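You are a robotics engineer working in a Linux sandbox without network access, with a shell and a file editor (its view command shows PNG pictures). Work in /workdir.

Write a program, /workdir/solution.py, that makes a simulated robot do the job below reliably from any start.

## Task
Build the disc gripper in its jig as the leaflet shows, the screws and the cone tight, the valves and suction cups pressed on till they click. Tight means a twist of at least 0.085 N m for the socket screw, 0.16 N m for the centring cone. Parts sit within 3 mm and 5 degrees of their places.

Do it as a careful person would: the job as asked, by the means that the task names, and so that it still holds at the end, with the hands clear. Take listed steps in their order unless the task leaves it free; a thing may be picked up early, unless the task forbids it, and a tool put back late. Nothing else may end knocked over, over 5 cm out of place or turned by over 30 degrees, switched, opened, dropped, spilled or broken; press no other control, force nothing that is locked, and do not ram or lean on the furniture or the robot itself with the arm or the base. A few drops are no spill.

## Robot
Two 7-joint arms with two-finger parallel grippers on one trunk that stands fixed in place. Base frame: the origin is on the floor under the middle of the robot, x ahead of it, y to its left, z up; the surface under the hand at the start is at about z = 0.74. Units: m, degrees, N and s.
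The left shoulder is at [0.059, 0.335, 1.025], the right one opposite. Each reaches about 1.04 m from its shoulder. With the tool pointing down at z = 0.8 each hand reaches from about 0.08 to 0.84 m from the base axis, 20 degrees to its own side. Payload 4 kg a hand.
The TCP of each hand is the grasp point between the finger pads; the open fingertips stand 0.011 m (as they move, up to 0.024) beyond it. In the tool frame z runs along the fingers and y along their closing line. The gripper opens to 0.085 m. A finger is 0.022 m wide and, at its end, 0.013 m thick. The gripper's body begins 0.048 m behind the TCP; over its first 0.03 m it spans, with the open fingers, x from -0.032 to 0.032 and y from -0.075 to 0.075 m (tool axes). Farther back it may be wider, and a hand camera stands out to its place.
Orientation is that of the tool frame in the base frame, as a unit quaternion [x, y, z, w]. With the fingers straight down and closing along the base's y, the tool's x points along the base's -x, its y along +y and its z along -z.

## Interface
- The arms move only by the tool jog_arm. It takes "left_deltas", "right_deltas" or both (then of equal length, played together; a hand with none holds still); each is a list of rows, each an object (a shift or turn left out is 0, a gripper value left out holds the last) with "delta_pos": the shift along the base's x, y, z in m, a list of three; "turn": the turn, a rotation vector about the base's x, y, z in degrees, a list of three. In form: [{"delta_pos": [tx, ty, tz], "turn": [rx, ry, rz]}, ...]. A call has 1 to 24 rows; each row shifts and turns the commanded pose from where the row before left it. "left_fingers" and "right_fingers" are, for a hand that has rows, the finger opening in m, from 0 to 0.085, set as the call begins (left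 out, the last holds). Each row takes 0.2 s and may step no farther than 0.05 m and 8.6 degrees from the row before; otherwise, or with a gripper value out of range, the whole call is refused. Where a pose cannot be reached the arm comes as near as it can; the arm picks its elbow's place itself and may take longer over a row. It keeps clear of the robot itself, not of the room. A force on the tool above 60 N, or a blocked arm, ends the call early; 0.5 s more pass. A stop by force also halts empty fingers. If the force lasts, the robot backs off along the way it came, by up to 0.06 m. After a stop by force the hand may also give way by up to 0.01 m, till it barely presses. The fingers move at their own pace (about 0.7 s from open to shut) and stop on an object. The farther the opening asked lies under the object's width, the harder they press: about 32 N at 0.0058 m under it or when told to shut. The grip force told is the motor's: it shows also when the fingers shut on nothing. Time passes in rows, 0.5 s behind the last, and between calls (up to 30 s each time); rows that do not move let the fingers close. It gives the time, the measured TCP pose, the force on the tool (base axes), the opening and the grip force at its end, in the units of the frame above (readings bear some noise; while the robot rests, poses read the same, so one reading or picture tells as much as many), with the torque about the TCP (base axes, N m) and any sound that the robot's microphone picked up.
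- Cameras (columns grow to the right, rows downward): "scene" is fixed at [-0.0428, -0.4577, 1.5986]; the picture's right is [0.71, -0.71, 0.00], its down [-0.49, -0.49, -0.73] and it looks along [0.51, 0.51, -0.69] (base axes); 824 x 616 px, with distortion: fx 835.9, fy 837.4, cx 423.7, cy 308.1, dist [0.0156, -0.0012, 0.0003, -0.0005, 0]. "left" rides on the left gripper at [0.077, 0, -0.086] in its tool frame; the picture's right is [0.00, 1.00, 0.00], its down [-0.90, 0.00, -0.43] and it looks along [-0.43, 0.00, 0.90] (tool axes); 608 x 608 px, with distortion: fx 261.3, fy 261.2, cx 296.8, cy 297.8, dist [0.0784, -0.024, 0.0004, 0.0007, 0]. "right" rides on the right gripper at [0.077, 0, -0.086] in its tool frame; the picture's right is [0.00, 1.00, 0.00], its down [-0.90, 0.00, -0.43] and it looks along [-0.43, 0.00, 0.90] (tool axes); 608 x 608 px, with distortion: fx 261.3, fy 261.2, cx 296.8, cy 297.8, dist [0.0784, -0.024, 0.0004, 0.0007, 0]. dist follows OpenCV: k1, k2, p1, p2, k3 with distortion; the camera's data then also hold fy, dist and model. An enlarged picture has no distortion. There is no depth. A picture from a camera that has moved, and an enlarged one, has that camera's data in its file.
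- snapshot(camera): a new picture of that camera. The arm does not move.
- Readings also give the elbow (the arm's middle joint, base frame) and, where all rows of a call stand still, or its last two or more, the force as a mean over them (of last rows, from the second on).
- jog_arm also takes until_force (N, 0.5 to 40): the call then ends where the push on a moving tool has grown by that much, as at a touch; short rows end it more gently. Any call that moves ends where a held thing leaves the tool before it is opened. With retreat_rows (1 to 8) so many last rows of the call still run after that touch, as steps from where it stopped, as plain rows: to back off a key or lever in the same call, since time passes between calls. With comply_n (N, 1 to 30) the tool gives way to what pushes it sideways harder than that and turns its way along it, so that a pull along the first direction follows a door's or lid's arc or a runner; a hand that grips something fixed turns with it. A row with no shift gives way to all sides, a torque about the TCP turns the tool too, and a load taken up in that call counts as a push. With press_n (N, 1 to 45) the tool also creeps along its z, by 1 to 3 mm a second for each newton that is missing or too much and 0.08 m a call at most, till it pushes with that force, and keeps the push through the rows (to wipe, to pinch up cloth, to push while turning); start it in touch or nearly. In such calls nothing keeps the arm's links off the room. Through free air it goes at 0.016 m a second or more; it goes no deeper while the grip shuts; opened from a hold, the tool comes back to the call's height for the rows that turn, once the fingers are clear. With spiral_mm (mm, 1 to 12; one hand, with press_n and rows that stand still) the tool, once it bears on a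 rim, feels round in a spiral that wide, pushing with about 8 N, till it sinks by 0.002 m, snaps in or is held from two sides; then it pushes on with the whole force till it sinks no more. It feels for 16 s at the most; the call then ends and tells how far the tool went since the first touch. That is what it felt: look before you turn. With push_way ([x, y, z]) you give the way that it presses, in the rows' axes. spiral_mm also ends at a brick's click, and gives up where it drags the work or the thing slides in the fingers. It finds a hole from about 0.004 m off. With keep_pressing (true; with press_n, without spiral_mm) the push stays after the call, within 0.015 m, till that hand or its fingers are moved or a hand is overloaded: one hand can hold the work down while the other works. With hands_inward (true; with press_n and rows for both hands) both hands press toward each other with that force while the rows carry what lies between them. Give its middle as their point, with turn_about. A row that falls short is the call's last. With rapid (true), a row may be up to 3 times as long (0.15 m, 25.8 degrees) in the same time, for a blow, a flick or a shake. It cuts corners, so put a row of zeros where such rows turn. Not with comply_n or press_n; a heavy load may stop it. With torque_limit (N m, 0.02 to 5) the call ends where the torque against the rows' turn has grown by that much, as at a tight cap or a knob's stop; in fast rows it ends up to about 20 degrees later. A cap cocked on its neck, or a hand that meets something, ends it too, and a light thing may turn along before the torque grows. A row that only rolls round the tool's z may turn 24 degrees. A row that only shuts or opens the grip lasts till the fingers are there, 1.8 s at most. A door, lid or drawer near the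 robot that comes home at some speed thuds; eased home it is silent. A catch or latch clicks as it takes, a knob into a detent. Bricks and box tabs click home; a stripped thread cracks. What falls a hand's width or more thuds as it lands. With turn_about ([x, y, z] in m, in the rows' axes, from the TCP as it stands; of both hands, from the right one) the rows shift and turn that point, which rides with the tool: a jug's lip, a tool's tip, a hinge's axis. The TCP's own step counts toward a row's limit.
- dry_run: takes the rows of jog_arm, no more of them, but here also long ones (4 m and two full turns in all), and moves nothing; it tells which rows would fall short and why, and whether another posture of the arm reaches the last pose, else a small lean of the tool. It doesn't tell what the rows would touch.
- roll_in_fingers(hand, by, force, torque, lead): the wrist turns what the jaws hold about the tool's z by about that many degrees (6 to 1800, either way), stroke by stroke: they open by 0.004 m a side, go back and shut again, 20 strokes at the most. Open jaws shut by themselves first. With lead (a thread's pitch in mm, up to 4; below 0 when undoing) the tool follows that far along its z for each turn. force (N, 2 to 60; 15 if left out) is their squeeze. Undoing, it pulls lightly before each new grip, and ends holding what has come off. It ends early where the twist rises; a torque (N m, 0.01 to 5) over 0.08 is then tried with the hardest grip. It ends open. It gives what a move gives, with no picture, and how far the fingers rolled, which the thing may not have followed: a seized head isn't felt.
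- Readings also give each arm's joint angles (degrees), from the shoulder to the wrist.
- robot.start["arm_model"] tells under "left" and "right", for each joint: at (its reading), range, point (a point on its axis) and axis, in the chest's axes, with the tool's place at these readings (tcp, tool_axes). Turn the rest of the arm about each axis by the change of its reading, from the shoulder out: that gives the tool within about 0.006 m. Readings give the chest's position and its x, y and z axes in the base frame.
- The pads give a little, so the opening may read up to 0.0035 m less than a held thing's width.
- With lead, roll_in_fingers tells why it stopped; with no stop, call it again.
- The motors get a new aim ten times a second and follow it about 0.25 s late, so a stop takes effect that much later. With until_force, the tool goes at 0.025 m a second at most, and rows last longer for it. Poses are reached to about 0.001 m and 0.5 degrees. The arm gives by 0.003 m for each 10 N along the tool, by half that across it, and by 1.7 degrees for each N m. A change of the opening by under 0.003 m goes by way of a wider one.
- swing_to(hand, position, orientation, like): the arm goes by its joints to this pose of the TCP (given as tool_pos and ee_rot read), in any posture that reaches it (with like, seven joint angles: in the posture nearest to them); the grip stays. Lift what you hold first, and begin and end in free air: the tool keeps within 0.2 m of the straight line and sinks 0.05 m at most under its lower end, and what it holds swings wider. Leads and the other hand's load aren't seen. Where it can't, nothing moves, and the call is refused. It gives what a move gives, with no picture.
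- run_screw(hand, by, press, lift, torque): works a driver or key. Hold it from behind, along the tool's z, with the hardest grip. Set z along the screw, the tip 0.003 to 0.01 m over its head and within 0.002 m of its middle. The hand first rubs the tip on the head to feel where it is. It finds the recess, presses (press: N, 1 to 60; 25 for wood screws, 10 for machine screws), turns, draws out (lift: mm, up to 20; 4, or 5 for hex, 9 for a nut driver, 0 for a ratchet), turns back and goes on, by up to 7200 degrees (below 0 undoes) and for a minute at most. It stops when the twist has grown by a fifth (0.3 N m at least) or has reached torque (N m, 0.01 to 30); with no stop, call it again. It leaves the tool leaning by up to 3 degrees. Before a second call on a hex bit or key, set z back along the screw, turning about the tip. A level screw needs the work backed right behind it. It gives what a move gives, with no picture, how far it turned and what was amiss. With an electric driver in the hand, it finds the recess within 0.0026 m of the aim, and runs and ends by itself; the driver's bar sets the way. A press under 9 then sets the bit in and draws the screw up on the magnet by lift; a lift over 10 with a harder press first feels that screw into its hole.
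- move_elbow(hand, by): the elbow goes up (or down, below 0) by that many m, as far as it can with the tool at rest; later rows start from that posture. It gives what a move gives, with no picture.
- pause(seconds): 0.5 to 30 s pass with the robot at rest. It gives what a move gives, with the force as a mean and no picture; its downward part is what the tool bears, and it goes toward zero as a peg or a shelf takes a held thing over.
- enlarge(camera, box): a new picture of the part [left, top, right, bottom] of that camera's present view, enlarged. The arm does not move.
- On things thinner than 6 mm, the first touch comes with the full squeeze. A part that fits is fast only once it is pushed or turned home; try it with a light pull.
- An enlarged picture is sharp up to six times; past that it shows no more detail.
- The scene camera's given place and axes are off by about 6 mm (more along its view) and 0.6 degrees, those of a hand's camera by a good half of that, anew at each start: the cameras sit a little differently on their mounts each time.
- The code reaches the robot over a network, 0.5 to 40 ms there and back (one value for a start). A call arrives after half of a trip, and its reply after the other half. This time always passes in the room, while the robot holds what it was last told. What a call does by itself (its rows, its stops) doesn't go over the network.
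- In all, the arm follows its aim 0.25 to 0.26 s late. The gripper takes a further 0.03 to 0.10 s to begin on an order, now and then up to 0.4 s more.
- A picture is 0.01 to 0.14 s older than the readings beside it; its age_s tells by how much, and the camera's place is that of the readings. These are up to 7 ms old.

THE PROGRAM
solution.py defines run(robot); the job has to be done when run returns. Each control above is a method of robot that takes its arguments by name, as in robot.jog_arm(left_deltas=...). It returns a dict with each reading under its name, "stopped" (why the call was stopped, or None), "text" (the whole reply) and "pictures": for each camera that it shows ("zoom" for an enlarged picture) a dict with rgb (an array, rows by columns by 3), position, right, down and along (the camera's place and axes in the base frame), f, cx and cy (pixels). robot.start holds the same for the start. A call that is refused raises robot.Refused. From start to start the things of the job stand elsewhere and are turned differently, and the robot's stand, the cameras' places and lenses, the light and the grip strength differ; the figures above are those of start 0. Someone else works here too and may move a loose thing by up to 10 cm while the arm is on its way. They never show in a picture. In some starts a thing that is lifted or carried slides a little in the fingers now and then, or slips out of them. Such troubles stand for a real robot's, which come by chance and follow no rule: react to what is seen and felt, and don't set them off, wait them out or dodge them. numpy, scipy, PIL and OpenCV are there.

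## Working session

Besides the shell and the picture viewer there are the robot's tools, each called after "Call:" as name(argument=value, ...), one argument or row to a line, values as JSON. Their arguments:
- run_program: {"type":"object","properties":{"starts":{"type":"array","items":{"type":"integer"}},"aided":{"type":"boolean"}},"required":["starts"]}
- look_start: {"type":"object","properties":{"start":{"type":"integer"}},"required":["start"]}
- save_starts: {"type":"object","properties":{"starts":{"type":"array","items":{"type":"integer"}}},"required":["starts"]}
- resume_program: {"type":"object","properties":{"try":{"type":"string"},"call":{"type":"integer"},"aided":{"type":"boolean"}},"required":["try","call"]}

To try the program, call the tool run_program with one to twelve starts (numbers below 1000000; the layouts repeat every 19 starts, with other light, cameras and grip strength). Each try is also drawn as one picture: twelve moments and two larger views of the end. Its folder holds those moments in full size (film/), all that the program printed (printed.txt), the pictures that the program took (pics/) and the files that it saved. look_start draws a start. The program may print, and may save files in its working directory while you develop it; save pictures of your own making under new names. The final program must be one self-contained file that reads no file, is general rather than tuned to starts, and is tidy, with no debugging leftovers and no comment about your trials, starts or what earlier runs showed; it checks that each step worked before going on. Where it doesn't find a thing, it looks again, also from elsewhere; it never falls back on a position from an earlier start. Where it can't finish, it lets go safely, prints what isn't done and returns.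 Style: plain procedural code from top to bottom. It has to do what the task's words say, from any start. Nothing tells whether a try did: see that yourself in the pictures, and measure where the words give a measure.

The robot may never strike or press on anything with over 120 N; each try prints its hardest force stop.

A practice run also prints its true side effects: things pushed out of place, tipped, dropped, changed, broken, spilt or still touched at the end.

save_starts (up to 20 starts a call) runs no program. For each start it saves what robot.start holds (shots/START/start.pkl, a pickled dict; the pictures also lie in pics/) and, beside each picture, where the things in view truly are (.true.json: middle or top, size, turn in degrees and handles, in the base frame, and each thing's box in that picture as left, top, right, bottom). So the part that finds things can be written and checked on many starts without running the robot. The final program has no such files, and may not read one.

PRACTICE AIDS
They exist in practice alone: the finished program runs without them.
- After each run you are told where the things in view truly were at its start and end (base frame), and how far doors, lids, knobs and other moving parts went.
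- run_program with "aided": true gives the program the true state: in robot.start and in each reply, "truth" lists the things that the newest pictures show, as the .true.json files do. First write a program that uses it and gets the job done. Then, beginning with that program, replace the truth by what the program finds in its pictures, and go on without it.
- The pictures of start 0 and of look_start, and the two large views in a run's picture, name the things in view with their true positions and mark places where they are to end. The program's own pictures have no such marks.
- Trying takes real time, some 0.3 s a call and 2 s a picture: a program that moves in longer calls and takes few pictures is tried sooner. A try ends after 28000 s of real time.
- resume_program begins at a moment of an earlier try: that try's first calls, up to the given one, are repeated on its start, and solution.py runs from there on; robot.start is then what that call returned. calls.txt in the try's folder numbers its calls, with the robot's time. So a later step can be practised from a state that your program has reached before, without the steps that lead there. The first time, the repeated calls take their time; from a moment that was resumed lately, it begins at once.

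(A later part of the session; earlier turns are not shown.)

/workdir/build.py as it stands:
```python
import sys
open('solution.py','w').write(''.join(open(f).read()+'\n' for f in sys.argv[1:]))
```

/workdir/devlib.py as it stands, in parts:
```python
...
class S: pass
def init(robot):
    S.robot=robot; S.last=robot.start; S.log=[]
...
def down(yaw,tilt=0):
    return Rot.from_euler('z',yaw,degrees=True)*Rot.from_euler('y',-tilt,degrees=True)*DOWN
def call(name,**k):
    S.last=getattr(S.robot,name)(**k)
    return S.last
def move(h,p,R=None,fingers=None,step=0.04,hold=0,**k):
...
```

View /tmp/a.png

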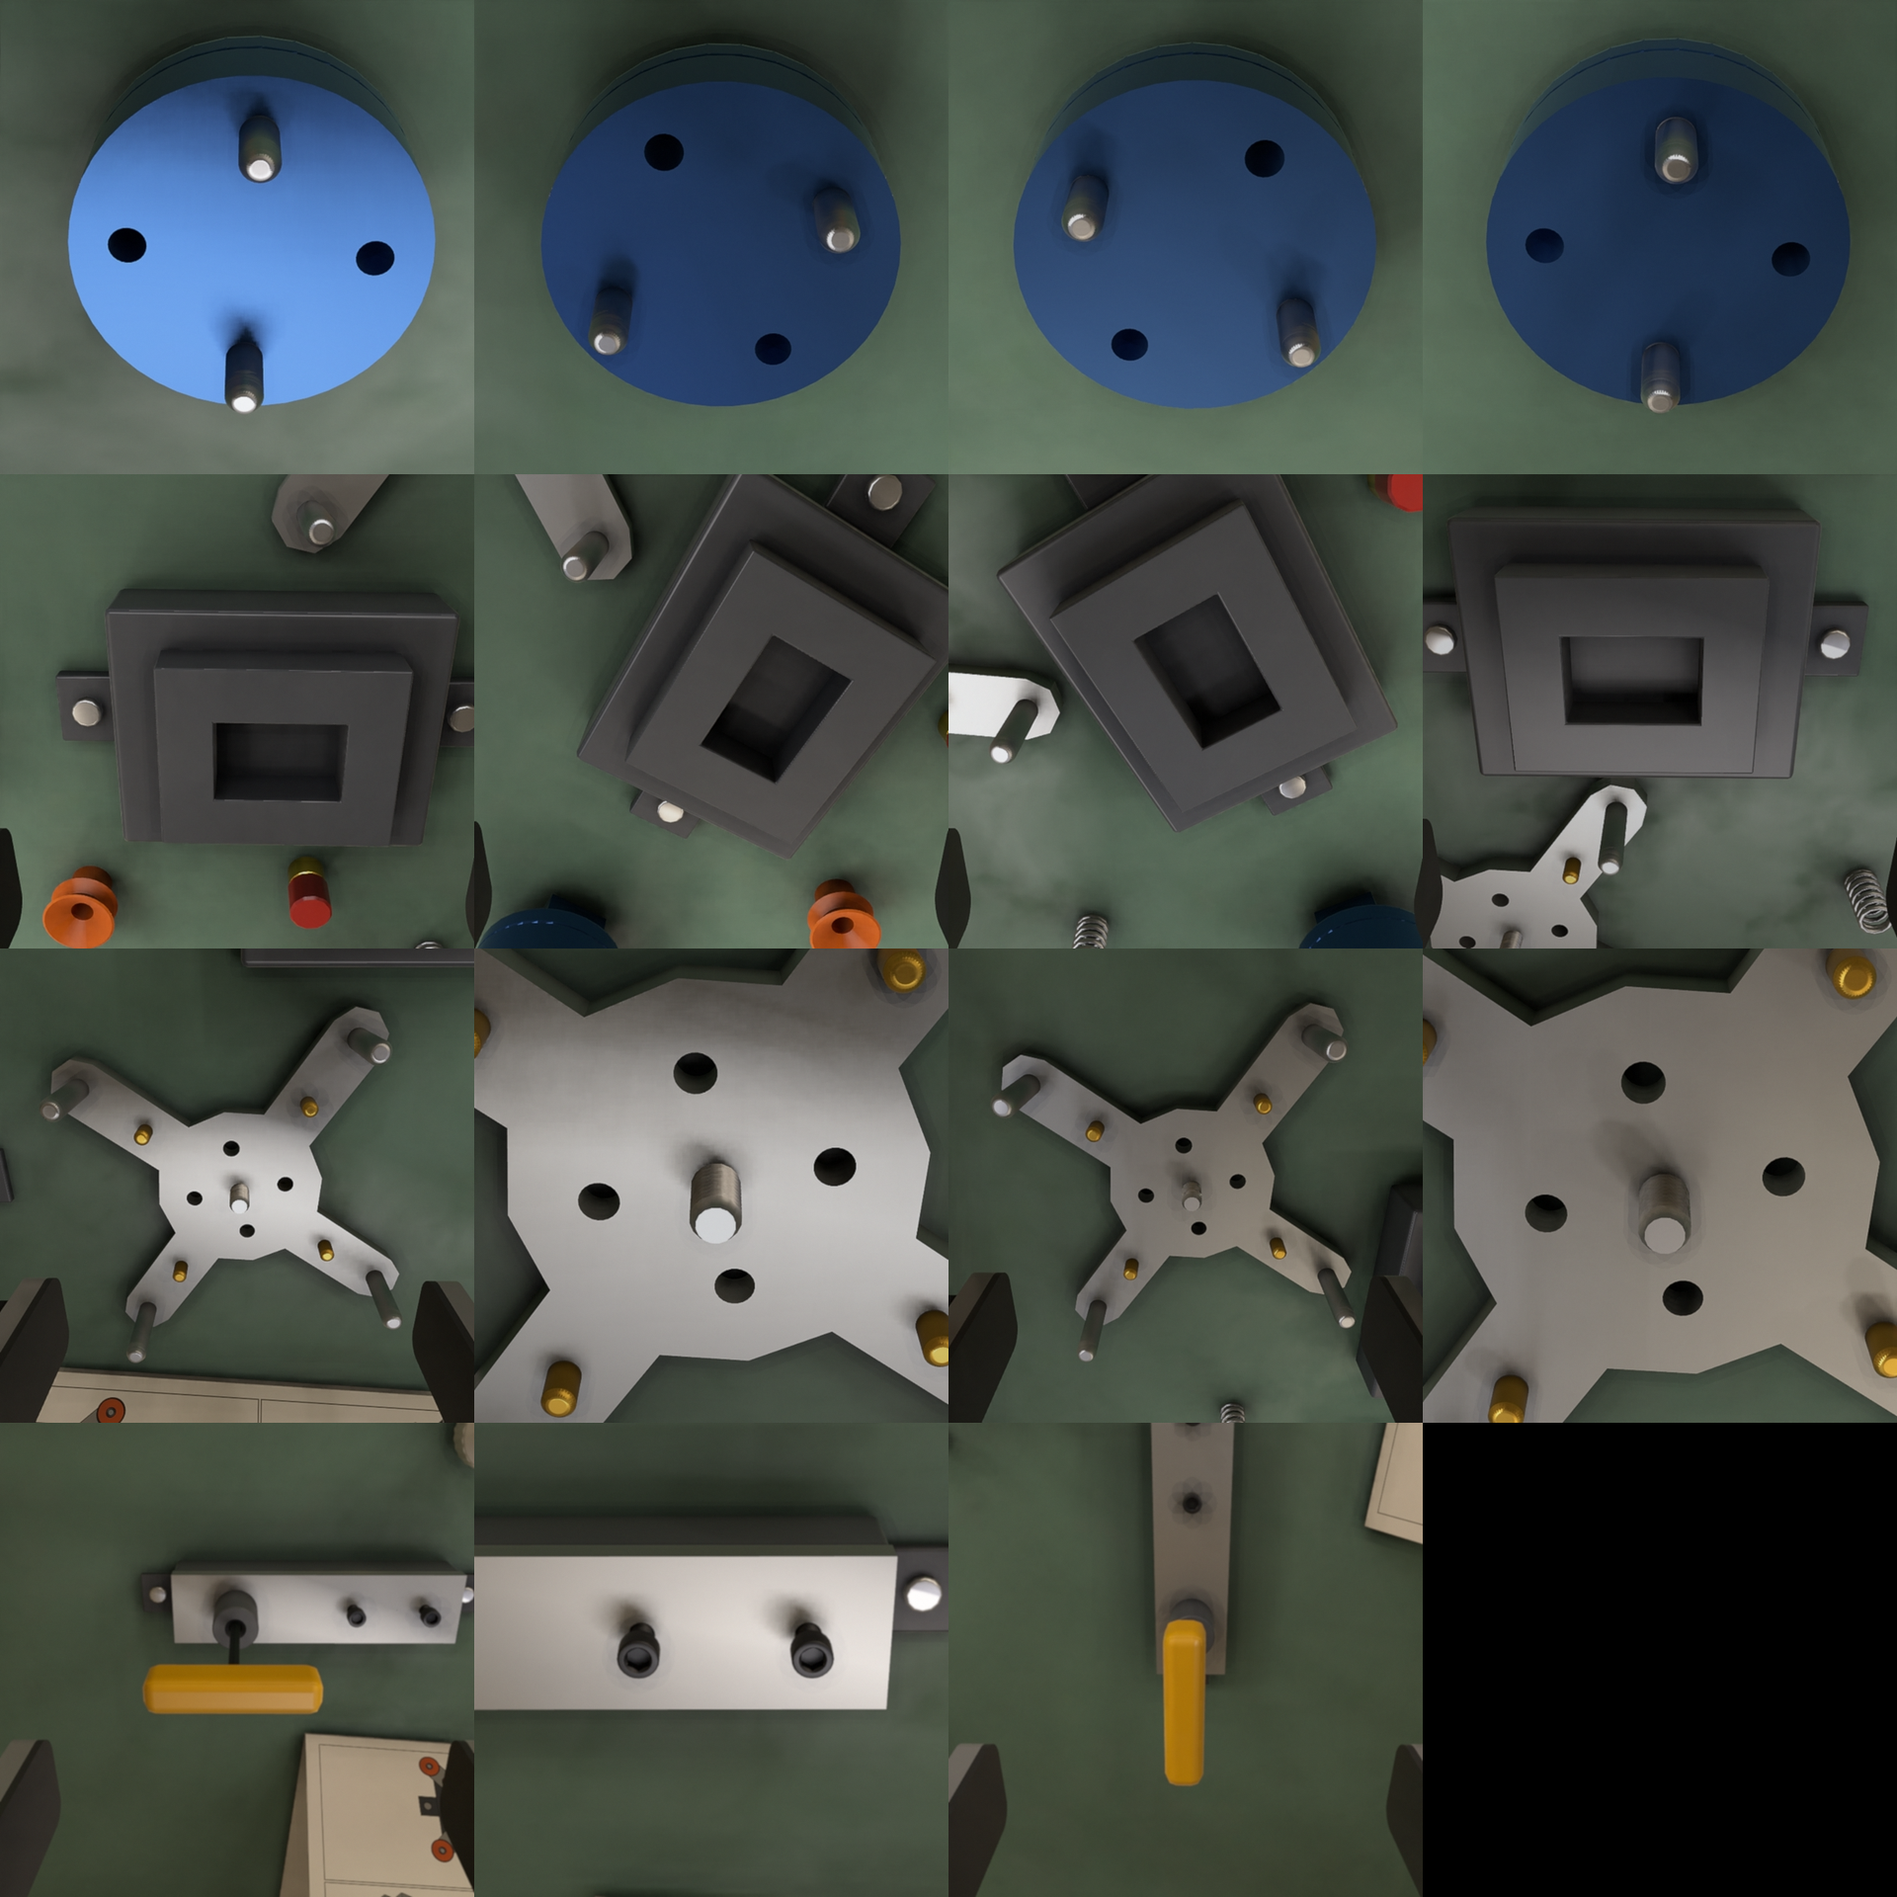

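```bash
cd /workdir; cat > vt.py <<'E'
import numpy as np, cv2, pickle, json
from PIL import Image
np.set_printoptions(precision=3,suppress=True,linewidth=160)
def load(path):
    c=json.load(open(path.replace('.png','.json'))); c={k:(np.array(v) if isinstance(v,list) else v) for k,v in c.items()}
    c['rgb']=np.array(Image.open(path).convert('RGB')); return c
def proj(c,P):
    P=np.asarray(P,float); q=(P-c['position'])@np.array([c['right'],c['down'],c['along']]).T
    x=q[...,0]/q[...,2]; y=q[...,1]/q[...,2]
    if 'dist' in c:
        k1,k2,p1,p2,k3=c['dist']; r2=x*x+y*y; s=1+k1*r2+k2*r2*r2
        x,y=x*s+2*p1*x*y+p2*(r2+2*x*x),y*s+p1*(r2+2*y*y)+2*p2*x*y
    return np.stack([c['f']*x+c['cx'],c.get('fy',c['f'])*y+c['cy']],-1)
def ray(c,uv):
    d=c['along']+c['right']*(uv[0]-c['cx'])/c['f']+c['down']*(uv[1]-c['cy'])/c['f']; return d/np.linalg.norm(d)
def onz(c,uv,z):
    d=ray(c,uv); return c['position']+d*(z-c['position'][2])/d[2]
def rect(c,ctr,half,res,yaw=0,grid=10):
    n=int(2*half/res); a=(np.arange(n)-n/2)*res
    U,V=np.meshgrid(a,-a); cs,sn=np.cos(np.radians(yaw)),np.sin(np.radians(yaw))
    P=np.stack([ctr[0]+cs*U-sn*V,ctr[1]+sn*U+cs*V,U*0+ctr[2]],-1)
    uv=proj(c,P).astype(np.float32)
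    im=cv2.remap(c['rgb'],uv[...,0],uv[...,1],cv2.INTER_LINEAR)
    if grid:
      for g in np.arange(-200,201,grid):
        k=int(round(n/2+g/1000/res))
        if 0<=k<n:
            im[k,::4]=(255,255,0); im[::4,k]=(255,255,0)
    return im
def tri(obs):
    A=np.zeros((3,3));b=np.zeros(3)
    for c,uv in obs:
        d=ray(c,uv); M=np.eye(3)-np.outer(d,d); A+=M; b+=M@c['position']
    return np.linalg.solve(A,b)
E
python3 - <<'E'
from vt import *
P='runs/005_start10/pics/'
c=load(P+'023_zoom.png'); print({k:v for k,v in c.items() if k!='rgb'},c['rgb'].shape)
a=rect(c,[0.592,-0.03,0.748],0.09,0.0002,10)
c=load(P+'021_zoom.png'); b=rect(c,[0.488,0.04,0.776],0.075,0.15/900)
Image.fromarray(np.hstack([a,b[:900]])).save('/tmp/a.png')
E
cat > e1.py <<'E'
def run(robot):
    init(robot)
    r=move('right',[0.45,-0.45,1.0])
    h='left';P=np.array([0.592,-0.03,0.748])
    R=down(0); M=R.as_matrix()
    p=P-M@(np.array([0.077,0,-0.086])+np.array([-.43,0,.903])*0.18)
    move(h,p,R,hold=2)
    rng=np.random.default_rng(0)
    cur=np.zeros(3)
    def shot(tag):
        z=robot.enlarge(camera=h,box=[197,198,397,398])
        S.log.append((tag,cur.copy(),{k:v for k,v in S.last.items() if k!='pictures'},z['pictures']['zoom']))
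    shot('a')
    for i in range(24):
        t=rng.uniform(-1,1,3)*[0.01,0.01,0.005] if i%6<4 else cur+rng.uniform(-1,1,3)*0.0005
        d=t-cur; cur=t
        rows=[{'delta_pos':d.tolist()}]
        if i%6==3: rows=[{'delta_pos':[-0.03,0.03,0.01],'turn':[0,0,5]}]*8+[{'delta_pos':[0.03,-0.03,-0.01],'turn':[0,0,-5]}]*8+rows
        call('jog_arm',left_deltas=rows+[{}]*(0 if i<12 else 3))
        shot('m')
        if i in (2,3,14,15):
            call('pause',seconds=1); shot('p')
    pickle.dump(S.log,open('log.pkl','wb'))
E
python3 build.py devlib.py e1.py
```

```text
{'position': array([ 0.506, -0.027,  0.933]), 'right': array([ 0.008,  1.   , -0.003]), 'down': array([ 0.903, -0.006,  0.43 ]), 'along': array([ 0.429, -0.006, -0.903]), 'f': 621.4, 'cx': 303.7, 'cy': 310.4, 'age_s': 0.024} (608, 608, 3)Traceback (most recent call last):
  File "<stdin>", line 6, in <module>
    return _nx.concatenate(arrs, 1, dtype=dtype, casting=casting)
           ~~~~~~~~~~~~~~~^^^^^^^^^^^^^^^^^^^^^^^^^^^^^^^^^^^^^^^
ValueError: all the input array dimensions except for the concatenation axis must match exactly, but along dimension 0, the array at index 0 has size 899 and the array at index 1 has size 900
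```

Call:
run_program(
  starts=[10],
)

```text
start 10: the program ran to its end; ended at 50 s after 59 calls; force stops 0; side effects: none; picture: runs/006_start10/film.png
truly, at the start (base frame, m): wrist block middle [0.476, 0.162, 0.765], turned -93.0 degrees; cross plate middle [0.592, -0.03, 0.759], turned 10.0 degrees; coil spring middle [0.379, 0.167, 0.751], turned 126.0 degrees; coil spring middle [0.569, 0.106, 0.751], turned 91.0 degrees; coil spring middle [0.45, -0.183, 0.751], turned 14.0 degrees; coil spring middle [0.357, -0.048, 0.751], turned -161.0 degrees; socket screw middle [0.588, -0.17, 0.775], turned -90.0 degrees; socket screw middle [0.588, -0.21, 0.775], turned -90.0 degrees; centring cone middle [0.497, -0.145, 0.764], turned 86.0 degrees; red air valve middle [0.442, 0.311, 0.752], turned -28.0 degrees; red air valve middle [0.398, 0.005, 0.752], turned -98.0 degrees; red air valve middle [0.511, 0.254, 0.752], turned 5.0 degrees; red air valve middle [0.315, 0.116, 0.752], turned 109.0 degrees; suction cup middle [0.341, -0.169, 0.751], turned -125.0 degrees; suction cup middle [0.39, 0.089, 0.751], turned -171.0 degrees; suction cup middle [0.397, -0.174, 0.751], turned -63.0 degrees
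truly, at the end (base frame, m): wrist block middle [0.476, 0.162, 0.765], turned -93.0 degrees; cross plate middle [0.592, -0.03, 0.759], turned 10.0 degrees; coil spring middle [0.379, 0.167, 0.751], turned 126.0 degrees; coil spring middle [0.569, 0.106, 0.751], turned 91.0 degrees; coil spring middle [0.45, -0.183, 0.751], turned 14.0 degrees; coil spring middle [0.357, -0.048, 0.751], turned -161.0 degrees; socket screw middle [0.588, -0.17, 0.775], turned -90.0 degrees; socket screw middle [0.588, -0.21, 0.775], turned -90.0 degrees; centring cone middle [0.497, -0.145, 0.764], turned 86.0 degrees; red air valve middle [0.442, 0.311, 0.752], turned -28.0 degrees; red air valve middle [0.398, 0.005, 0.752], turned -98.0 degrees; red air valve middle [0.511, 0.254, 0.752], turned 5.0 degrees; red air valve middle [0.315, 0.116, 0.752], turned 109.0 degrees; suction cup middle [0.341, -0.169, 0.751], turned -125.0 degrees; suction cup middle [0.39, 0.089, 0.751], turned -171.0 degrees; suction cup middle [0.397, -0.174, 0.751], turned -63.0 degrees
```

View /tmp/a.png

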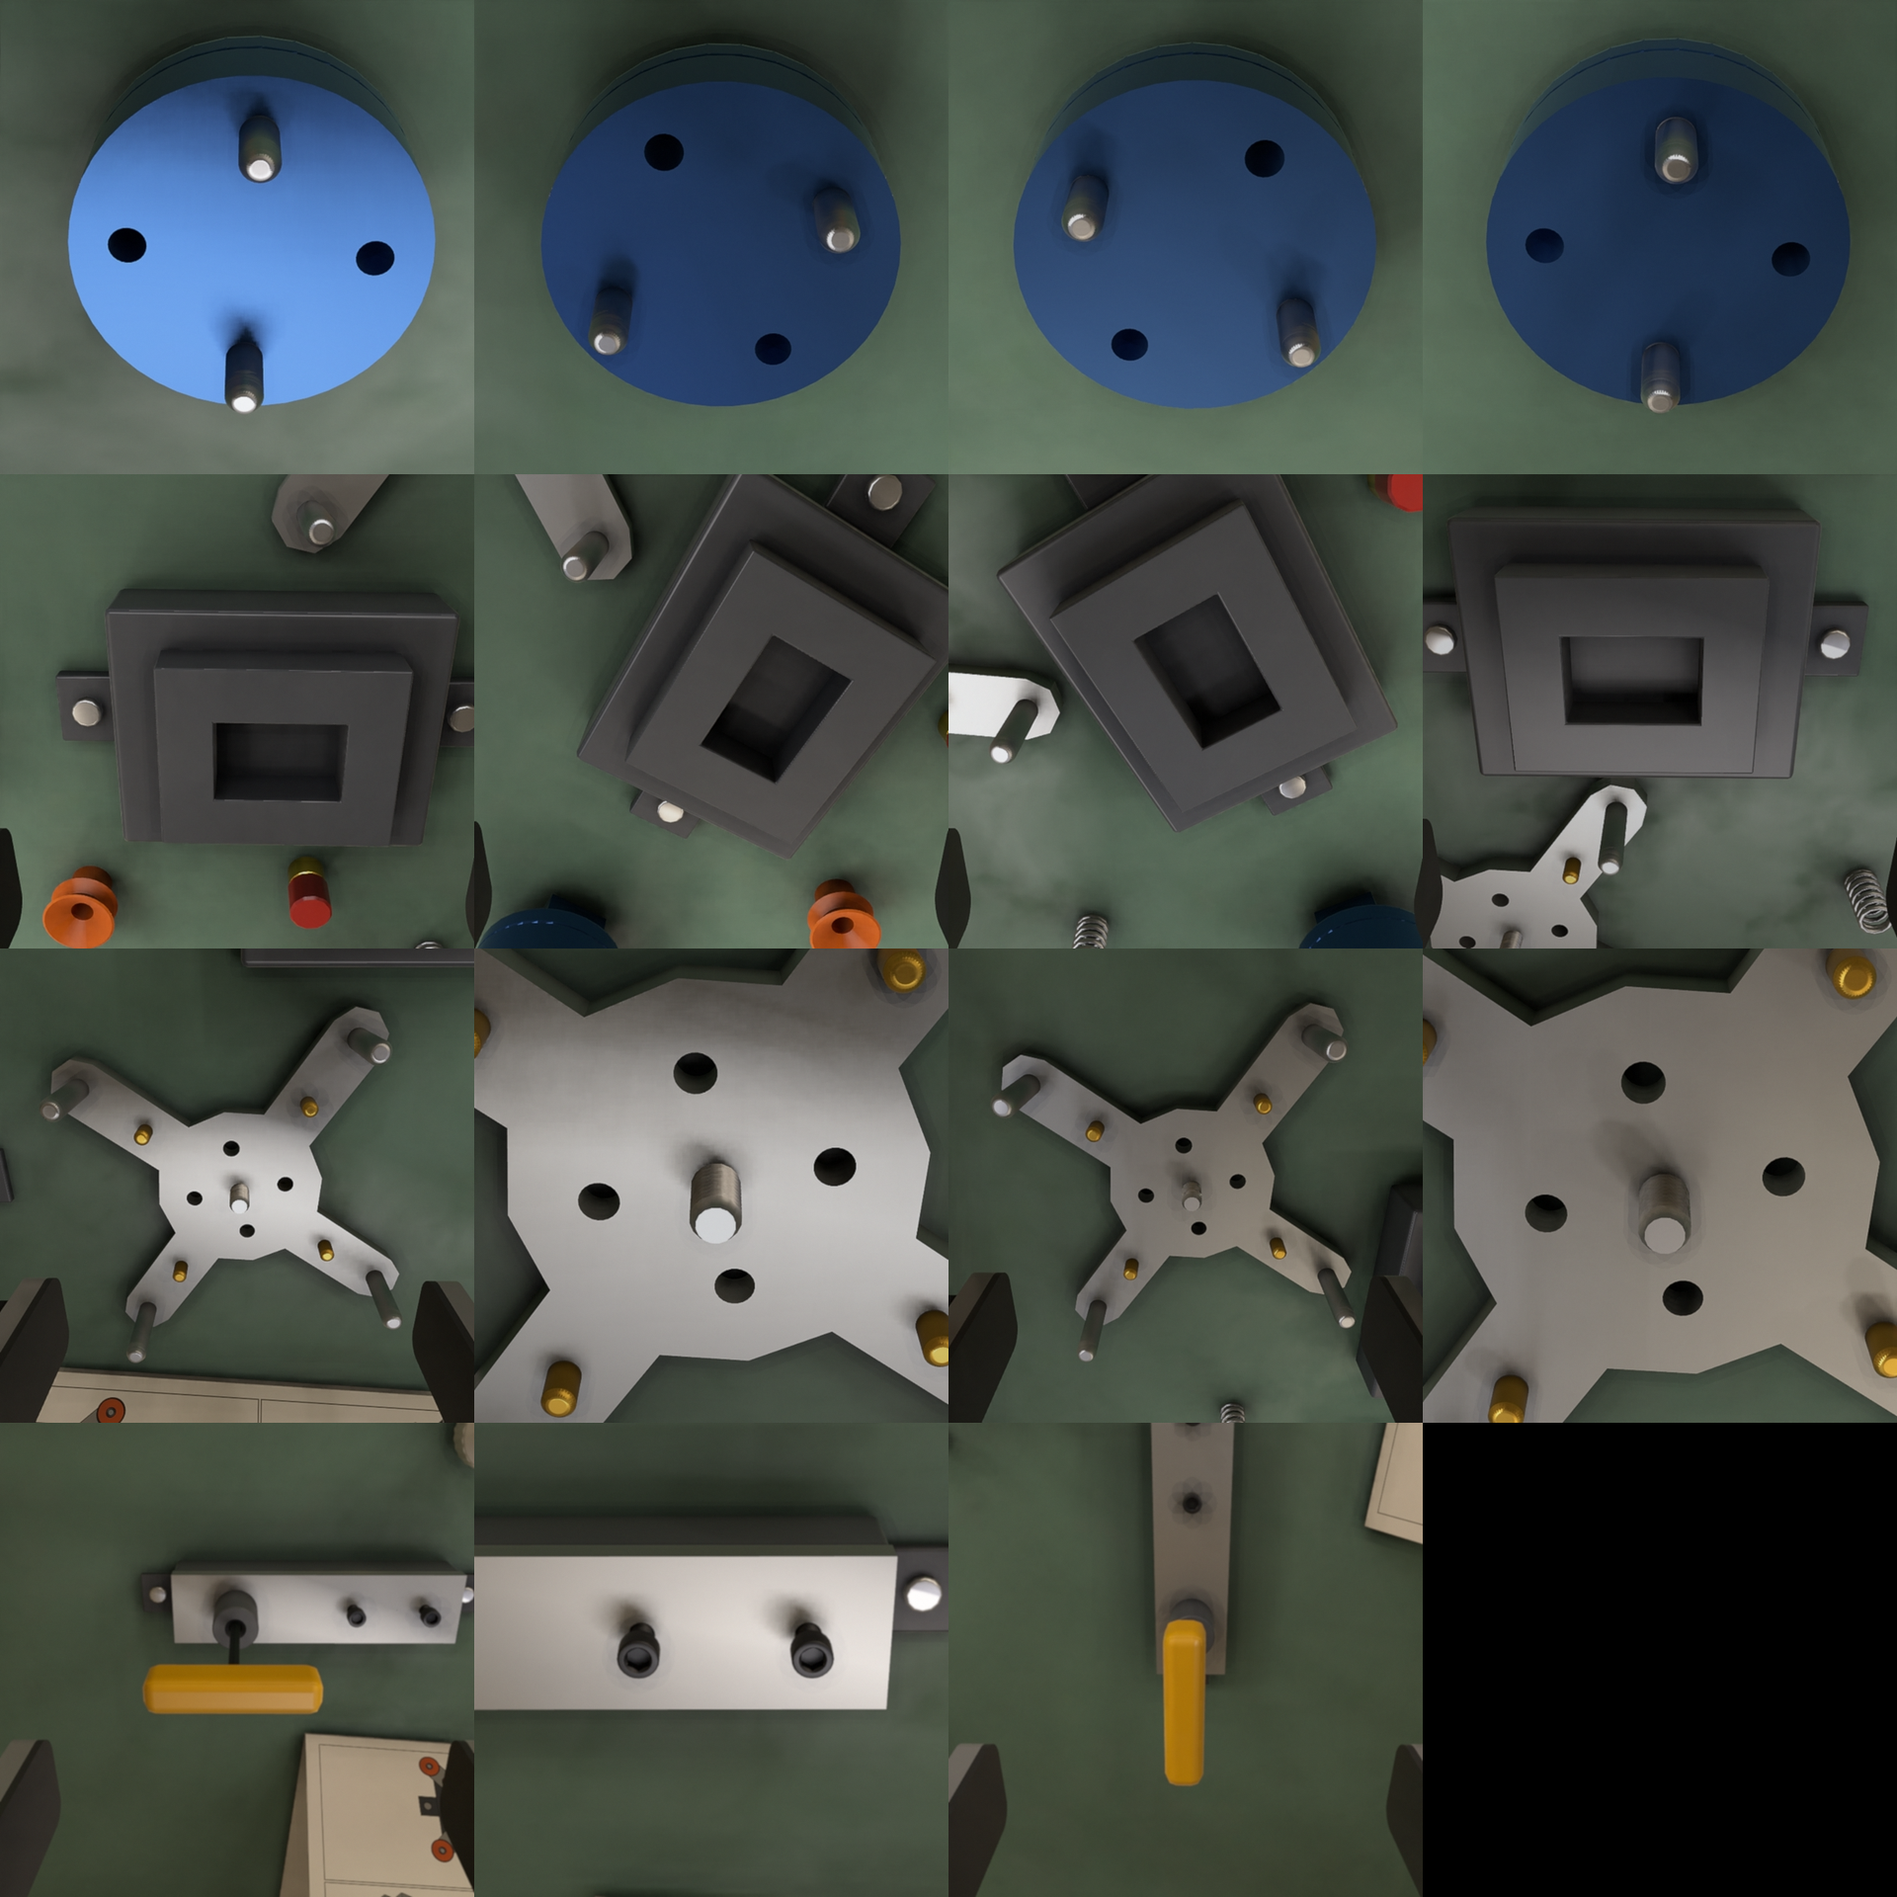

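```bash
cd /workdir; sed -i 's/n=int(2\*half\/res)/n=int(round(2*half\/res))/' vt.py; python3 - <<'E'
from vt import *
P='runs/005_start10/pics/'
c=load(P+'023_zoom.png')
a=rect(c,[0.592,-0.03,0.748],0.08,0.0002,10)
c=load(P+'021_zoom.png'); b=rect(c,[0.488,0.04,0.776],0.08,0.0002)
Image.fromarray(np.hstack([a,b])).save('/tmp/a.png')
L=pickle.load(open('runs/006_start10/log.pkl','rb'))
from scipy import ndimage as ni
c0=L[0][3]
out=[]
for tag,cur,rd,c in L:
    g=c['rgb'].astype(float).mean(2)
    cc=dict(c0); cc['position']=c0['position']+cur
    for k in('f','cx','cy'):cc[k]=c[k]
    pts=[]
    for a in np.radians([10,100,190,280]):
        uv=proj(cc,[0.592+.019*np.cos(a),-0.03+.019*np.sin(a),0.748]).astype(int)
        w=g[uv[1]-30:uv[1]+30,uv[0]-30:uv[0]+30]
        th=(np.median(w)+w.min())/2+10
        lab,n=ni.label(w<th); k=lab[np.unravel_index(np.argmin(ni.gaussian_filter(w,3)),w.shape)]
        y,x=ni.center_of_mass(ni.binary_fill_holes(lab==k)); pts.append(onz(cc,(x+uv[0]-30,y+uv[1]-30),0.748))
    pts=np.array(pts)
    d=pts[0]-pts[2];e=pts[1]-pts[3]
    print(tag,rd['t'],np.round(pts.mean(0)[:2]*1000,2),np.round([np.linalg.norm(d)*1000,np.linalg.norm(e)*1000,np.degrees(np.arctan2(e[1],e[0]))],2),np.round((rd['left_tool_pos']-cur)*1000,1),np.round((c['position']-cur)*1000,1),rd['left_ee_rot'],c['f'],c['cx'],c['cy'])
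E
```

```text
a 5.5 [594.01 -29.21] [39.1  38.95 99.53] [592.6 -29.7 823.6] [514.7 -29.7 909.3] [0.0, 1.0, 0.0, 0.001] 802.3 303.5 303.4
m 6.3 [594.29 -28.64] [38.99 38.85 99.55] [590.  -30.1 823.7] [513.1 -29.1 910.4] [0.0, 1.0, 0.0, 0.001] 802.3 303.5 303.4
m 7.0 [593.36 -29.72] [38.85 38.76 99.48] [591.8 -29.1 824.1] [514.2 -28.  911.4] [0.0, 1.0, -0.001, 0.002] 802.3 303.5 303.4
m 7.8 [593.8  -29.78] [38.93 38.74 99.59] [591.4 -30.1 822.8] [515.5 -27.8 911.7] [0.0, 1.0, 0.0, 0.0] 802.3 303.5 303.4
p 9.3 [593.54 -29.96] [38.84 38.73 99.51] [591.4 -29.9 823.1] [515.4 -27.7 911.9] [0.0, 1.0, 0.0, 0.001] 802.3 303.5 303.4
m 13.4 [594.72 -28.84] [38.92 38.74 99.64] [590.  -30.6 823.3] [512.8 -28.5 909.8] [0.001, 1.0, -0.001, 0.001] 802.3 303.5 303.4
p 14.9 [594.5  -29.11] [38.86 38.71 99.57] [590.1 -30.2 823.5] [512.8 -28.2 909.9] [0.001, 1.0, -0.001, 0.001] 802.3 303.5 303.4
m 15.7 [594.06 -29.07] [38.92 38.73 99.56] [591.  -29.7 823.7] [514.1 -29.5 909.1] [0.0, 1.0, -0.001, 0.001] 802.3 303.5 303.4
m 16.4 [593.81 -28.78] [38.95 38.75 99.6 ] [591.3 -30.  823.6] [514.5 -29.7 909.1] [0.0, 1.0, -0.001, 0.001] 802.3 303.5 303.4
m 17.2 [593.59 -29.63] [38.71 38.57 99.54] [591.7 -28.9 823.4] [513.3 -28.6 911.1] [0.0, 1.0, 0.0, 0.002] 802.3 303.5 303.4
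m 17.9 [593.75 -29.06] [38.94 38.75 99.5 ] [591.5 -30.  823.5] [515.2 -28.8 910.9] [0.0, 1.0, -0.001, 0.001] 802.3 303.5 303.4
m 18.7 [594.09 -29.44] [38.82 38.62 99.53] [589.9 -29.  823.9] [513.7 -28.3 911.4] [0.0, 1.0, -0.001, 0.001] 802.3 303.5 303.4
m 22.8 [593.6  -29.47] [38.94 38.69 99.46] [592.1 -29.9 823.5] [514.5 -29.  910.1] [-0.001, 1.0, 0.0, -0.001] 802.3 303.5 303.4
m 23.5 [593.72 -29.41] [38.87 38.62 99.42] [591.8 -30.  823.8] [514.1 -29.2 910.5] [-0.001, 1.0, 0.0, -0.001] 802.3 303.5 303.4
m 24.3 [593.82 -29.38] [38.79 38.58 99.42] [591.6 -30.  824.1] [514.  -29.2 910.8] [-0.001, 1.0, 0.0, -0.001] 802.3 303.5 303.4
m 25.6 [593.41 -29.15] [38.9  38.67 99.4 ] [591.9 -29.8 823.3] [516.5 -29.4 911.9] [-0.001, 1.0, 0.0, -0.001] 802.3 303.5 303.4
m 27.0 [593.55 -29.91] [38.81 38.63 99.4 ] [591.9 -28.4 823.6] [514. -29. 910.] [-0.001, 1.0, 0.0, -0.001] 802.3 303.5 303.4
m 28.3 [593.68 -29.53] [38.89 38.66 99.44] [591.6 -30.2 823.6] [515.4 -28.7 910.8] [-0.001, 1.0, 0.0, -0.001] 802.3 303.5 303.4
p 29.8 [593.62 -29.53] [38.88 38.68 99.39] [591.6 -30.2 823.7] [515.5 -28.7 910.8] [-0.001, 1.0, 0.0, -0.001] 802.3 303.5 303.4
m 34.4 [594.08 -29.61] [38.84 38.68 99.63] [590.1 -30.1 823.9] [513.1 -27.4 910. ] [0.001, 1.0, 0.0, -0.001] 802.3 303.5 303.4
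p 36.0 [594.13 -29.64] [38.84 38.67 99.64] [590.1 -30.  823.9] [513.  -27.4 910. ] [0.001, 1.0, 0.0, -0.001] 802.3 303.5 303.4
m 37.3 [593.82 -29.31] [38.92 38.75 99.62] [590.5 -30.4 823.6] [513.5 -27.8 909.7] [0.001, 1.0, 0.0, -0.001] 802.3 303.5 303.4
m 38.6 [593.37 -28.95] [38.8  38.65 99.62] [590.8 -30.8 824. ] [513.7 -28.2 910.1] [0.001, 1.0, 0.0, -0.001] 802.3 303.5 303.4
m 40.0 [594.22 -29.7 ] [38.87 38.72 99.61] [591.  -28.9 824.4] [514.1 -27.9 910.8] [0.001, 1.0, 0.0, -0.001] 802.3 303.5 303.4
m 41.4 [594.58 -29.72] [38.97 38.84 99.67] [590.4 -29.4 823. ] [513.1 -27.9 910.9] [0.001, 1.0, 0.0, -0.001] 802.3 303.5 303.4
m 42.7 [593.89 -30.1 ] [38.82 38.66 99.62] [590.1 -28.6 823.5] [513.8 -27.1 910.5] [0.001, 1.0, 0.0, -0.001] 802.3 303.5 303.4
m 47.3 [593.93 -28.19] [39.01 38.87 99.54] [591.3 -31.6 823.3] [516.2 -29.5 909.6] [-0.001, 1.0, 0.0, 0.0] 802.3 303.5 303.4
m 48.6 [593.81 -29.11] [38.9  38.71 99.48] [592.7 -29.3 822.5] [515.  -28.4 910.7] [-0.001, 1.0, 0.0, 0.0] 802.3 303.5 303.4
m 50.0 [593.15 -28.96] [38.79 38.61 99.49] [591.6 -29.3 824.6] [515.9 -30.2 911.3] [-0.001, 1.0, 0.0, 0.0] 802.3 303.5 303.4
```

View /tmp/a.png

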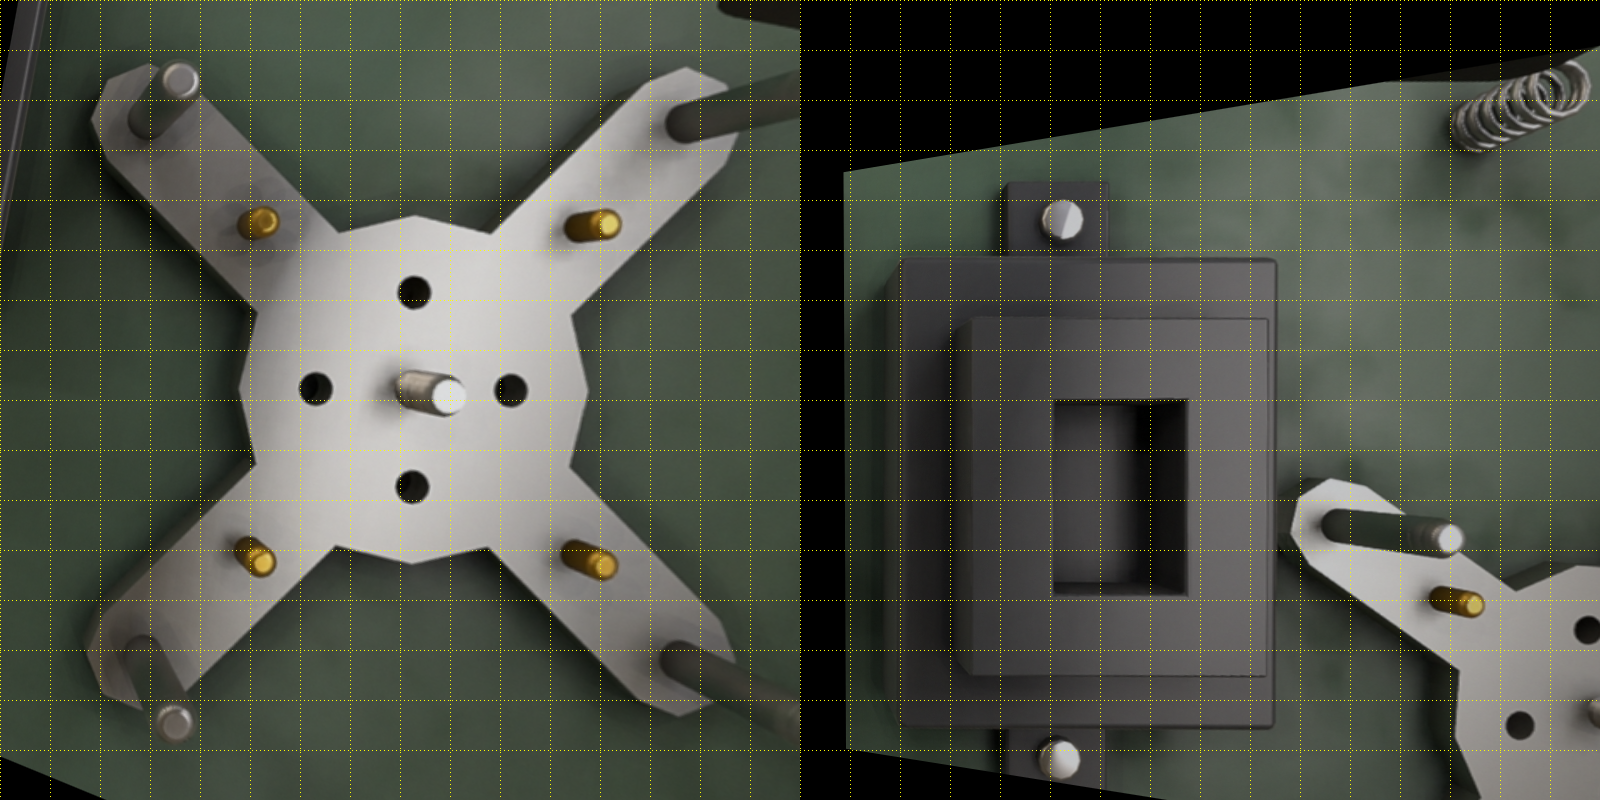

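```bash
cd /workdir
cat > devlib.py <<'E'
import numpy as np, cv2, pickle
from scipy.spatial.transform import Rotation as Rot
DOWN=Rot.from_quat([0,1,0,0])
class S: pass
def init(robot):
    S.robot=robot; S.last=robot.start; S.log=[]; S.cmd={}
    for h in('left','right'): S.cmd[h]=pose(h)
def pose(h):
    return np.array(S.last[h+'_tool_pos']),Rot.from_quat(S.last[h+'_ee_rot'])
def down(yaw,tilt=0):
    return Rot.from_euler('z',yaw,degrees=True)*Rot.from_euler('y',-tilt,degrees=True)*DOWN
KN={'t','stopped','text','pictures','truth'}
def brief(h,tag=''):
    r=S.last
    ex=[l for l in r['text'].split('\n') if not l.startswith(('left_','right_','chest','t:'))]
    print(tag,r['t'],np.round(np.array(r[h+'_tool_pos'])*1000,1),'F',r[h+'_force'],'T',r[h+'_wrist_torque'],'open',r[h+'_opening'],r[h+'_grasp_force'],r['stopped'],ex)
def call(name,**k):
    S.last=getattr(S.robot,name)(**k)
    return S.last
def sync(h): S.cmd[h]=pose(h)
def move(h,p=None,R=None,fingers=None,step=0.04,hold=0,d=None,**k):
    p0,R0=S.cmd[h]
    d=np.array(d,float) if d is not None else np.zeros(3) if p is None else np.array(p)-p0
    R=R0 if R is None else R
    w=(R*R0.inv()).as_rotvec(degrees=True)
    n=max(1,int(np.ceil(max(np.linalg.norm(d)/step,np.linalg.norm(w)/8.))))
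    rows=[{'delta_pos':(d/n).tolist(),'turn':(w/n).tolist()}]*n+[{}]*hold
    if fingers is not None: k[h+'_fingers']=fingers
    S.cmd[h]=(p0+d,R)
    while rows:
        r=call('jog_arm',**{h+'_deltas':rows[:24]},**k); rows=rows[24:]
        if r['stopped']: brief(h,'STOP'); sync(h); break
    if 'press_n' in k: sync(h)
    return r
def swing(h,p,R):
    call('swing_to',hand=h,position=list(map(float,p)),orientation=R.as_quat().tolist()); S.cmd[h]=(np.array(p,float),R)
def campose(h):
    p,R=S.cmd[h]
    M=R.as_matrix()
    return p+M@[0.077,0,-0.086], M@np.array([[0,1,0],[-.903,0,-.43],[-.43,0,.903]]).T
def zoom(h,P,half=50,tag=''):
    c,M=campose(h)
    q=M.T@(np.array(P)-c)
    uv=cv2.projectPoints(q[None],np.zeros(3),np.zeros(3),np.array([[261.3,0,296.8],[0,261.2,297.8],[0,0,1]]),np.array([0.0784, -0.024, 0.0004, 0.0007, 0]))[0].ravel()
    u=np.clip(uv[0],half,608-half); v=np.clip(uv[1],half,608-half)
    r=S.robot.enlarge(camera=h,box=[int(u-half),int(v-half),int(u+half),int(v+half)])
    S.log.append(dict(tag=tag,h=h,cam=r['pictures']['zoom'],cmd={a:(b[0].copy(),b[1].as_matrix()) for a,b in S.cmd.items()},rd={k:v for k,v in S.last.items() if k not in('pictures',)}))
    return r
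def save(): pickle.dump(S.log,open('log.pkl','wb'))
E
cat > e1.py <<'E'
def run(robot):
    init(robot)
    P=np.array([0.45,-0.05,0.98])
    R=down(-90,64.5)
    def viewpose(Q,dist): return np.array(Q)-R.apply(np.array([0.077,0,-0.086])+np.array([-.43,0,.903])*dist)
    move('left',[0.45,0.35,1.05])
    swing('left',viewpose(P+[0,0,0.1],0.40),R); brief('left'); print(S.last['left_joint angles'])
    for yaw,op in [(0,0.085),(-90,0.085),(-90,0.04),(-90,0.015),(-90,0.0)]:
        move('right',P,down(yaw),fingers=op,hold=5); brief('right')
        zoom('left',P+[0,0,0.1],110,tag=f'hand {yaw} {op}')
        zoom('right',P,130,tag=f'own {op}')
    move('left',viewpose(P,0.30))
    for n,q,z,op in [('valve',(0.398,0.005),0.764,0.03),('spring',(0.357,-0.048),0.768,0.03),('cup',(0.341,-0.169),0.766,0.04),('cone',(0.497,-0.145),0.772,0.055),('block',(0.476,0.162),0.78,0.075),('screw',(0.588,-0.17),0.798,0.025)]:
        if n=='block': move('left',d=[0,0.2,0.1])
        move('right',[*q,0.93],down(0),fingers=op,hold=2)
        move('right',[*q,z],hold=1,step=0.02)
        zoom('right',[*q,z-0.01],90 if n=='block' else 50,tag=n+' pre')
        move('right',fingers=0,hold=6); brief('right',n)
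        move('right',[*q,0.93],step=0.02)
        move('right',P,hold=2); brief('right',n)
        if n=='block': move('left',d=[0,-0.2,-0.1])
        zoom('right',P-[0,0,0.01],90 if n=='block' else 50,tag=n+' held')
        zoom('left',P-[0,0,0.015],50,tag=n+' side0')
        move('right',P,down(-90),hold=2)
        zoom('left',P-[0,0,0.015],50,tag=n+' side90')
        if n=='block': move('left',d=[0,0.2,0.1])
        move('right',[*q,0.93],down(0))
        move('right',[*q,z+0.001],step=0.02,hold=1); brief('right',n)
        move('right',fingers=op,hold=3)
        move('right',[*q,0.93])
        if n=='block': move('right',P); move('left',d=[0,-0.2,-0.1])
    save()
E
python3 build.py devlib.py e1.py
```

```text
(no output)
```

Call:
run_program(
  starts=[10],
)

```text
start 10: the program ran to its end; ended at 172 s after 107 calls; force stops 0; side effects: none; picture: runs/007_start10/film.png
truly, at the start (base frame, m): wrist block middle [0.476, 0.162, 0.765], turned -93.0 degrees; cross plate middle [0.592, -0.03, 0.759], turned 10.0 degrees; coil spring middle [0.379, 0.167, 0.751], turned 126.0 degrees; coil spring middle [0.569, 0.106, 0.751], turned 91.0 degrees; coil spring middle [0.45, -0.183, 0.751], turned 14.0 degrees; coil spring middle [0.357, -0.048, 0.751], turned -161.0 degrees; socket screw middle [0.588, -0.17, 0.775], turned -90.0 degrees; socket screw middle [0.588, -0.21, 0.775], turned -90.0 degrees; centring cone middle [0.497, -0.145, 0.764], turned 86.0 degrees; red air valve middle [0.442, 0.311, 0.752], turned -28.0 degrees; red air valve middle [0.398, 0.005, 0.752], turned -98.0 degrees; red air valve middle [0.511, 0.254, 0.752], turned 5.0 degrees; red air valve middle [0.315, 0.116, 0.752], turned 109.0 degrees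; suction cup middle [0.341, -0.169, 0.751], turned -125.0 degrees; suction cup middle [0.39, 0.089, 0.751], turned -171.0 degrees; suction cup middle [0.397, -0.174, 0.751], turned -63.0 degrees
truly, at the end (base frame, m): wrist block middle [0.476, 0.164, 0.765], turned -93.0 degrees; cross plate middle [0.592, -0.03, 0.759], turned 10.0 degrees; coil spring middle [0.379, 0.167, 0.751], turned 126.0 degrees; coil spring middle [0.569, 0.106, 0.751], turned 91.0 degrees; coil spring middle [0.45, -0.183, 0.751], turned 14.0 degrees; coil spring middle [0.357, -0.048, 0.751], turned -155.0 degrees; socket screw middle [0.588, -0.171, 0.775], turned -90.0 degrees; socket screw middle [0.588, -0.21, 0.775], turned -90.0 degrees; centring cone middle [0.496, -0.145, 0.764], turned 84.0 degrees; red air valve middle [0.442, 0.311, 0.752], turned -28.0 degrees; red air valve middle [0.399, 0.004, 0.752], turned -101.0 degrees; red air valve middle [0.511, 0.254, 0.752], turned 5.0 degrees; red air valve middle [0.315, 0.116, 0.752], turned 109.0 degrees; suction cup middle [0.341, -0.169, 0.751], turned -126.0 degrees; suction cup middle [0.39, 0.089, 0.751], turned -171.0 degrees; suction cup middle [0.397, -0.174, 0.751], turned -63.0 degrees
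low a turn about the tool's z of: [360.0, -90.0]"]
spring 57.9 [356.6 -48.4 767.7] F [0.1, 0.4, 0.3] T [0.0, 0.04, -0.02] open 0.0137 39.1 None ["right joints allow a turn about the tool's z of: [360.0, -100.0]"]
spring 61.7 [449.6 -50.6 979.7] F [-0.2, 0.5, 0.6] T [-0.01, -0.01, 0.0] open 0.0137 39.1 None ["right joints allow a turn about the tool's z of: [360.0, -80.0]"]
spring 70.6 [355.4 -48.  767.6] F [0.5, -0.4, -0.6] T [-0.01, -0.02, 0.02] open 0.0137 38.8 None ["right joints allow a turn about the tool's z of: [360.0, -100.0]"]
cup 80.0 [ 342.  -168.3  765.9] F [0.0, 0.0, -0.2] T [0.0, 0.01, -0.06] open 0.0249 39.4 None ["right joints allow a turn about the tool's z of: [360.0, -100.0]"]
cup 84.2 [449.8 -49.7 980.3] F [-0.7, -0.9, 0.1] T [-0.04, 0.01, -0.03] open 0.0249 39.1 None ["right joints allow a turn about the tool's z of: [360.0, -80.0]"]
cup 93.1 [ 338.8 -169.8  766.9] F [-0.2, 0.1, -0.4] T [0.01, 0.0, 0.01] open 0.0249 39.2 None ["right joints allow a turn about the tool's z of: [360.0, -100.0]"]
cone 102.9 [ 496.3 -145.6  771.9] F [0.1, -0.5, 0.6] T [-0.02, 0.01, -0.03] open 0.0369 39.0 None ["right joints allow a turn about the tool's z of: [360.0, -70.0]"]
cone 106.5 [449.1 -50.2 981. ] F [-0.1, -0.5, -1.1] T [-0.01, 0.02, 0.0] open 0.0369 38.7 None ["right joints allow a turn about the tool's z of: [360.0, -80.0]"]
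cone 115.2 [ 494.3 -145.   774. ] F [0.1, 0.3, -0.2] T [-0.01, -0.02, 0.01] open 0.0369 39.1 None ["right joints allow a turn about the tool's z of: [360.0, -70.0]"]
block 127.2 [475.5 162.8 780.7] F [0.0, 0.3, 0.8] T [-0.05, 0.0, 0.01] open 0.056 38.0 None ["right joints allow a turn about the tool's z of: [330.0, -70.0]"]
block 131.5 [450.2 -48.8 979.4] F [-0.3, -0.2, -1.9] T [0.0, -0.03, 0.01] open 0.056 37.9 None ["right joints allow a turn about the tool's z of: [360.0, -80.0]"]
block 143.7 [475.9 162.2 780.3] F [0.6, -0.1, -1.8] T [0.02, 0.03, -0.03] open 0.056 38.4 None ["right joints allow a turn about the tool's z of: [330.0, -70.0]"]
screw 156.5 [ 587.9 -168.7  797.6] F [-0.6, 0.2, -0.6] T [0.0, 0.0, -0.01] open 0.01 38.7 None ["right joints allow a turn about the tool's z of: [360.0, -50.0]"]
screw 160.3 [450.6 -48.6 979.7] F [0.6, 1.7, -0.2] T [-0.01, -0.01, 0.02] open 0.01 39.1 None ["right joints allow a turn about the tool's z of: [360.0, -80.0]"]
screw 168.8 [ 588.  -169.8  798.4] F [-0.3, 0.3, -0.3] T [-0.01, 0.0, 0.01] open 0.01 38.7 None ["right joints allow a turn about the tool's z of: [360.0, -50.0]"]
```

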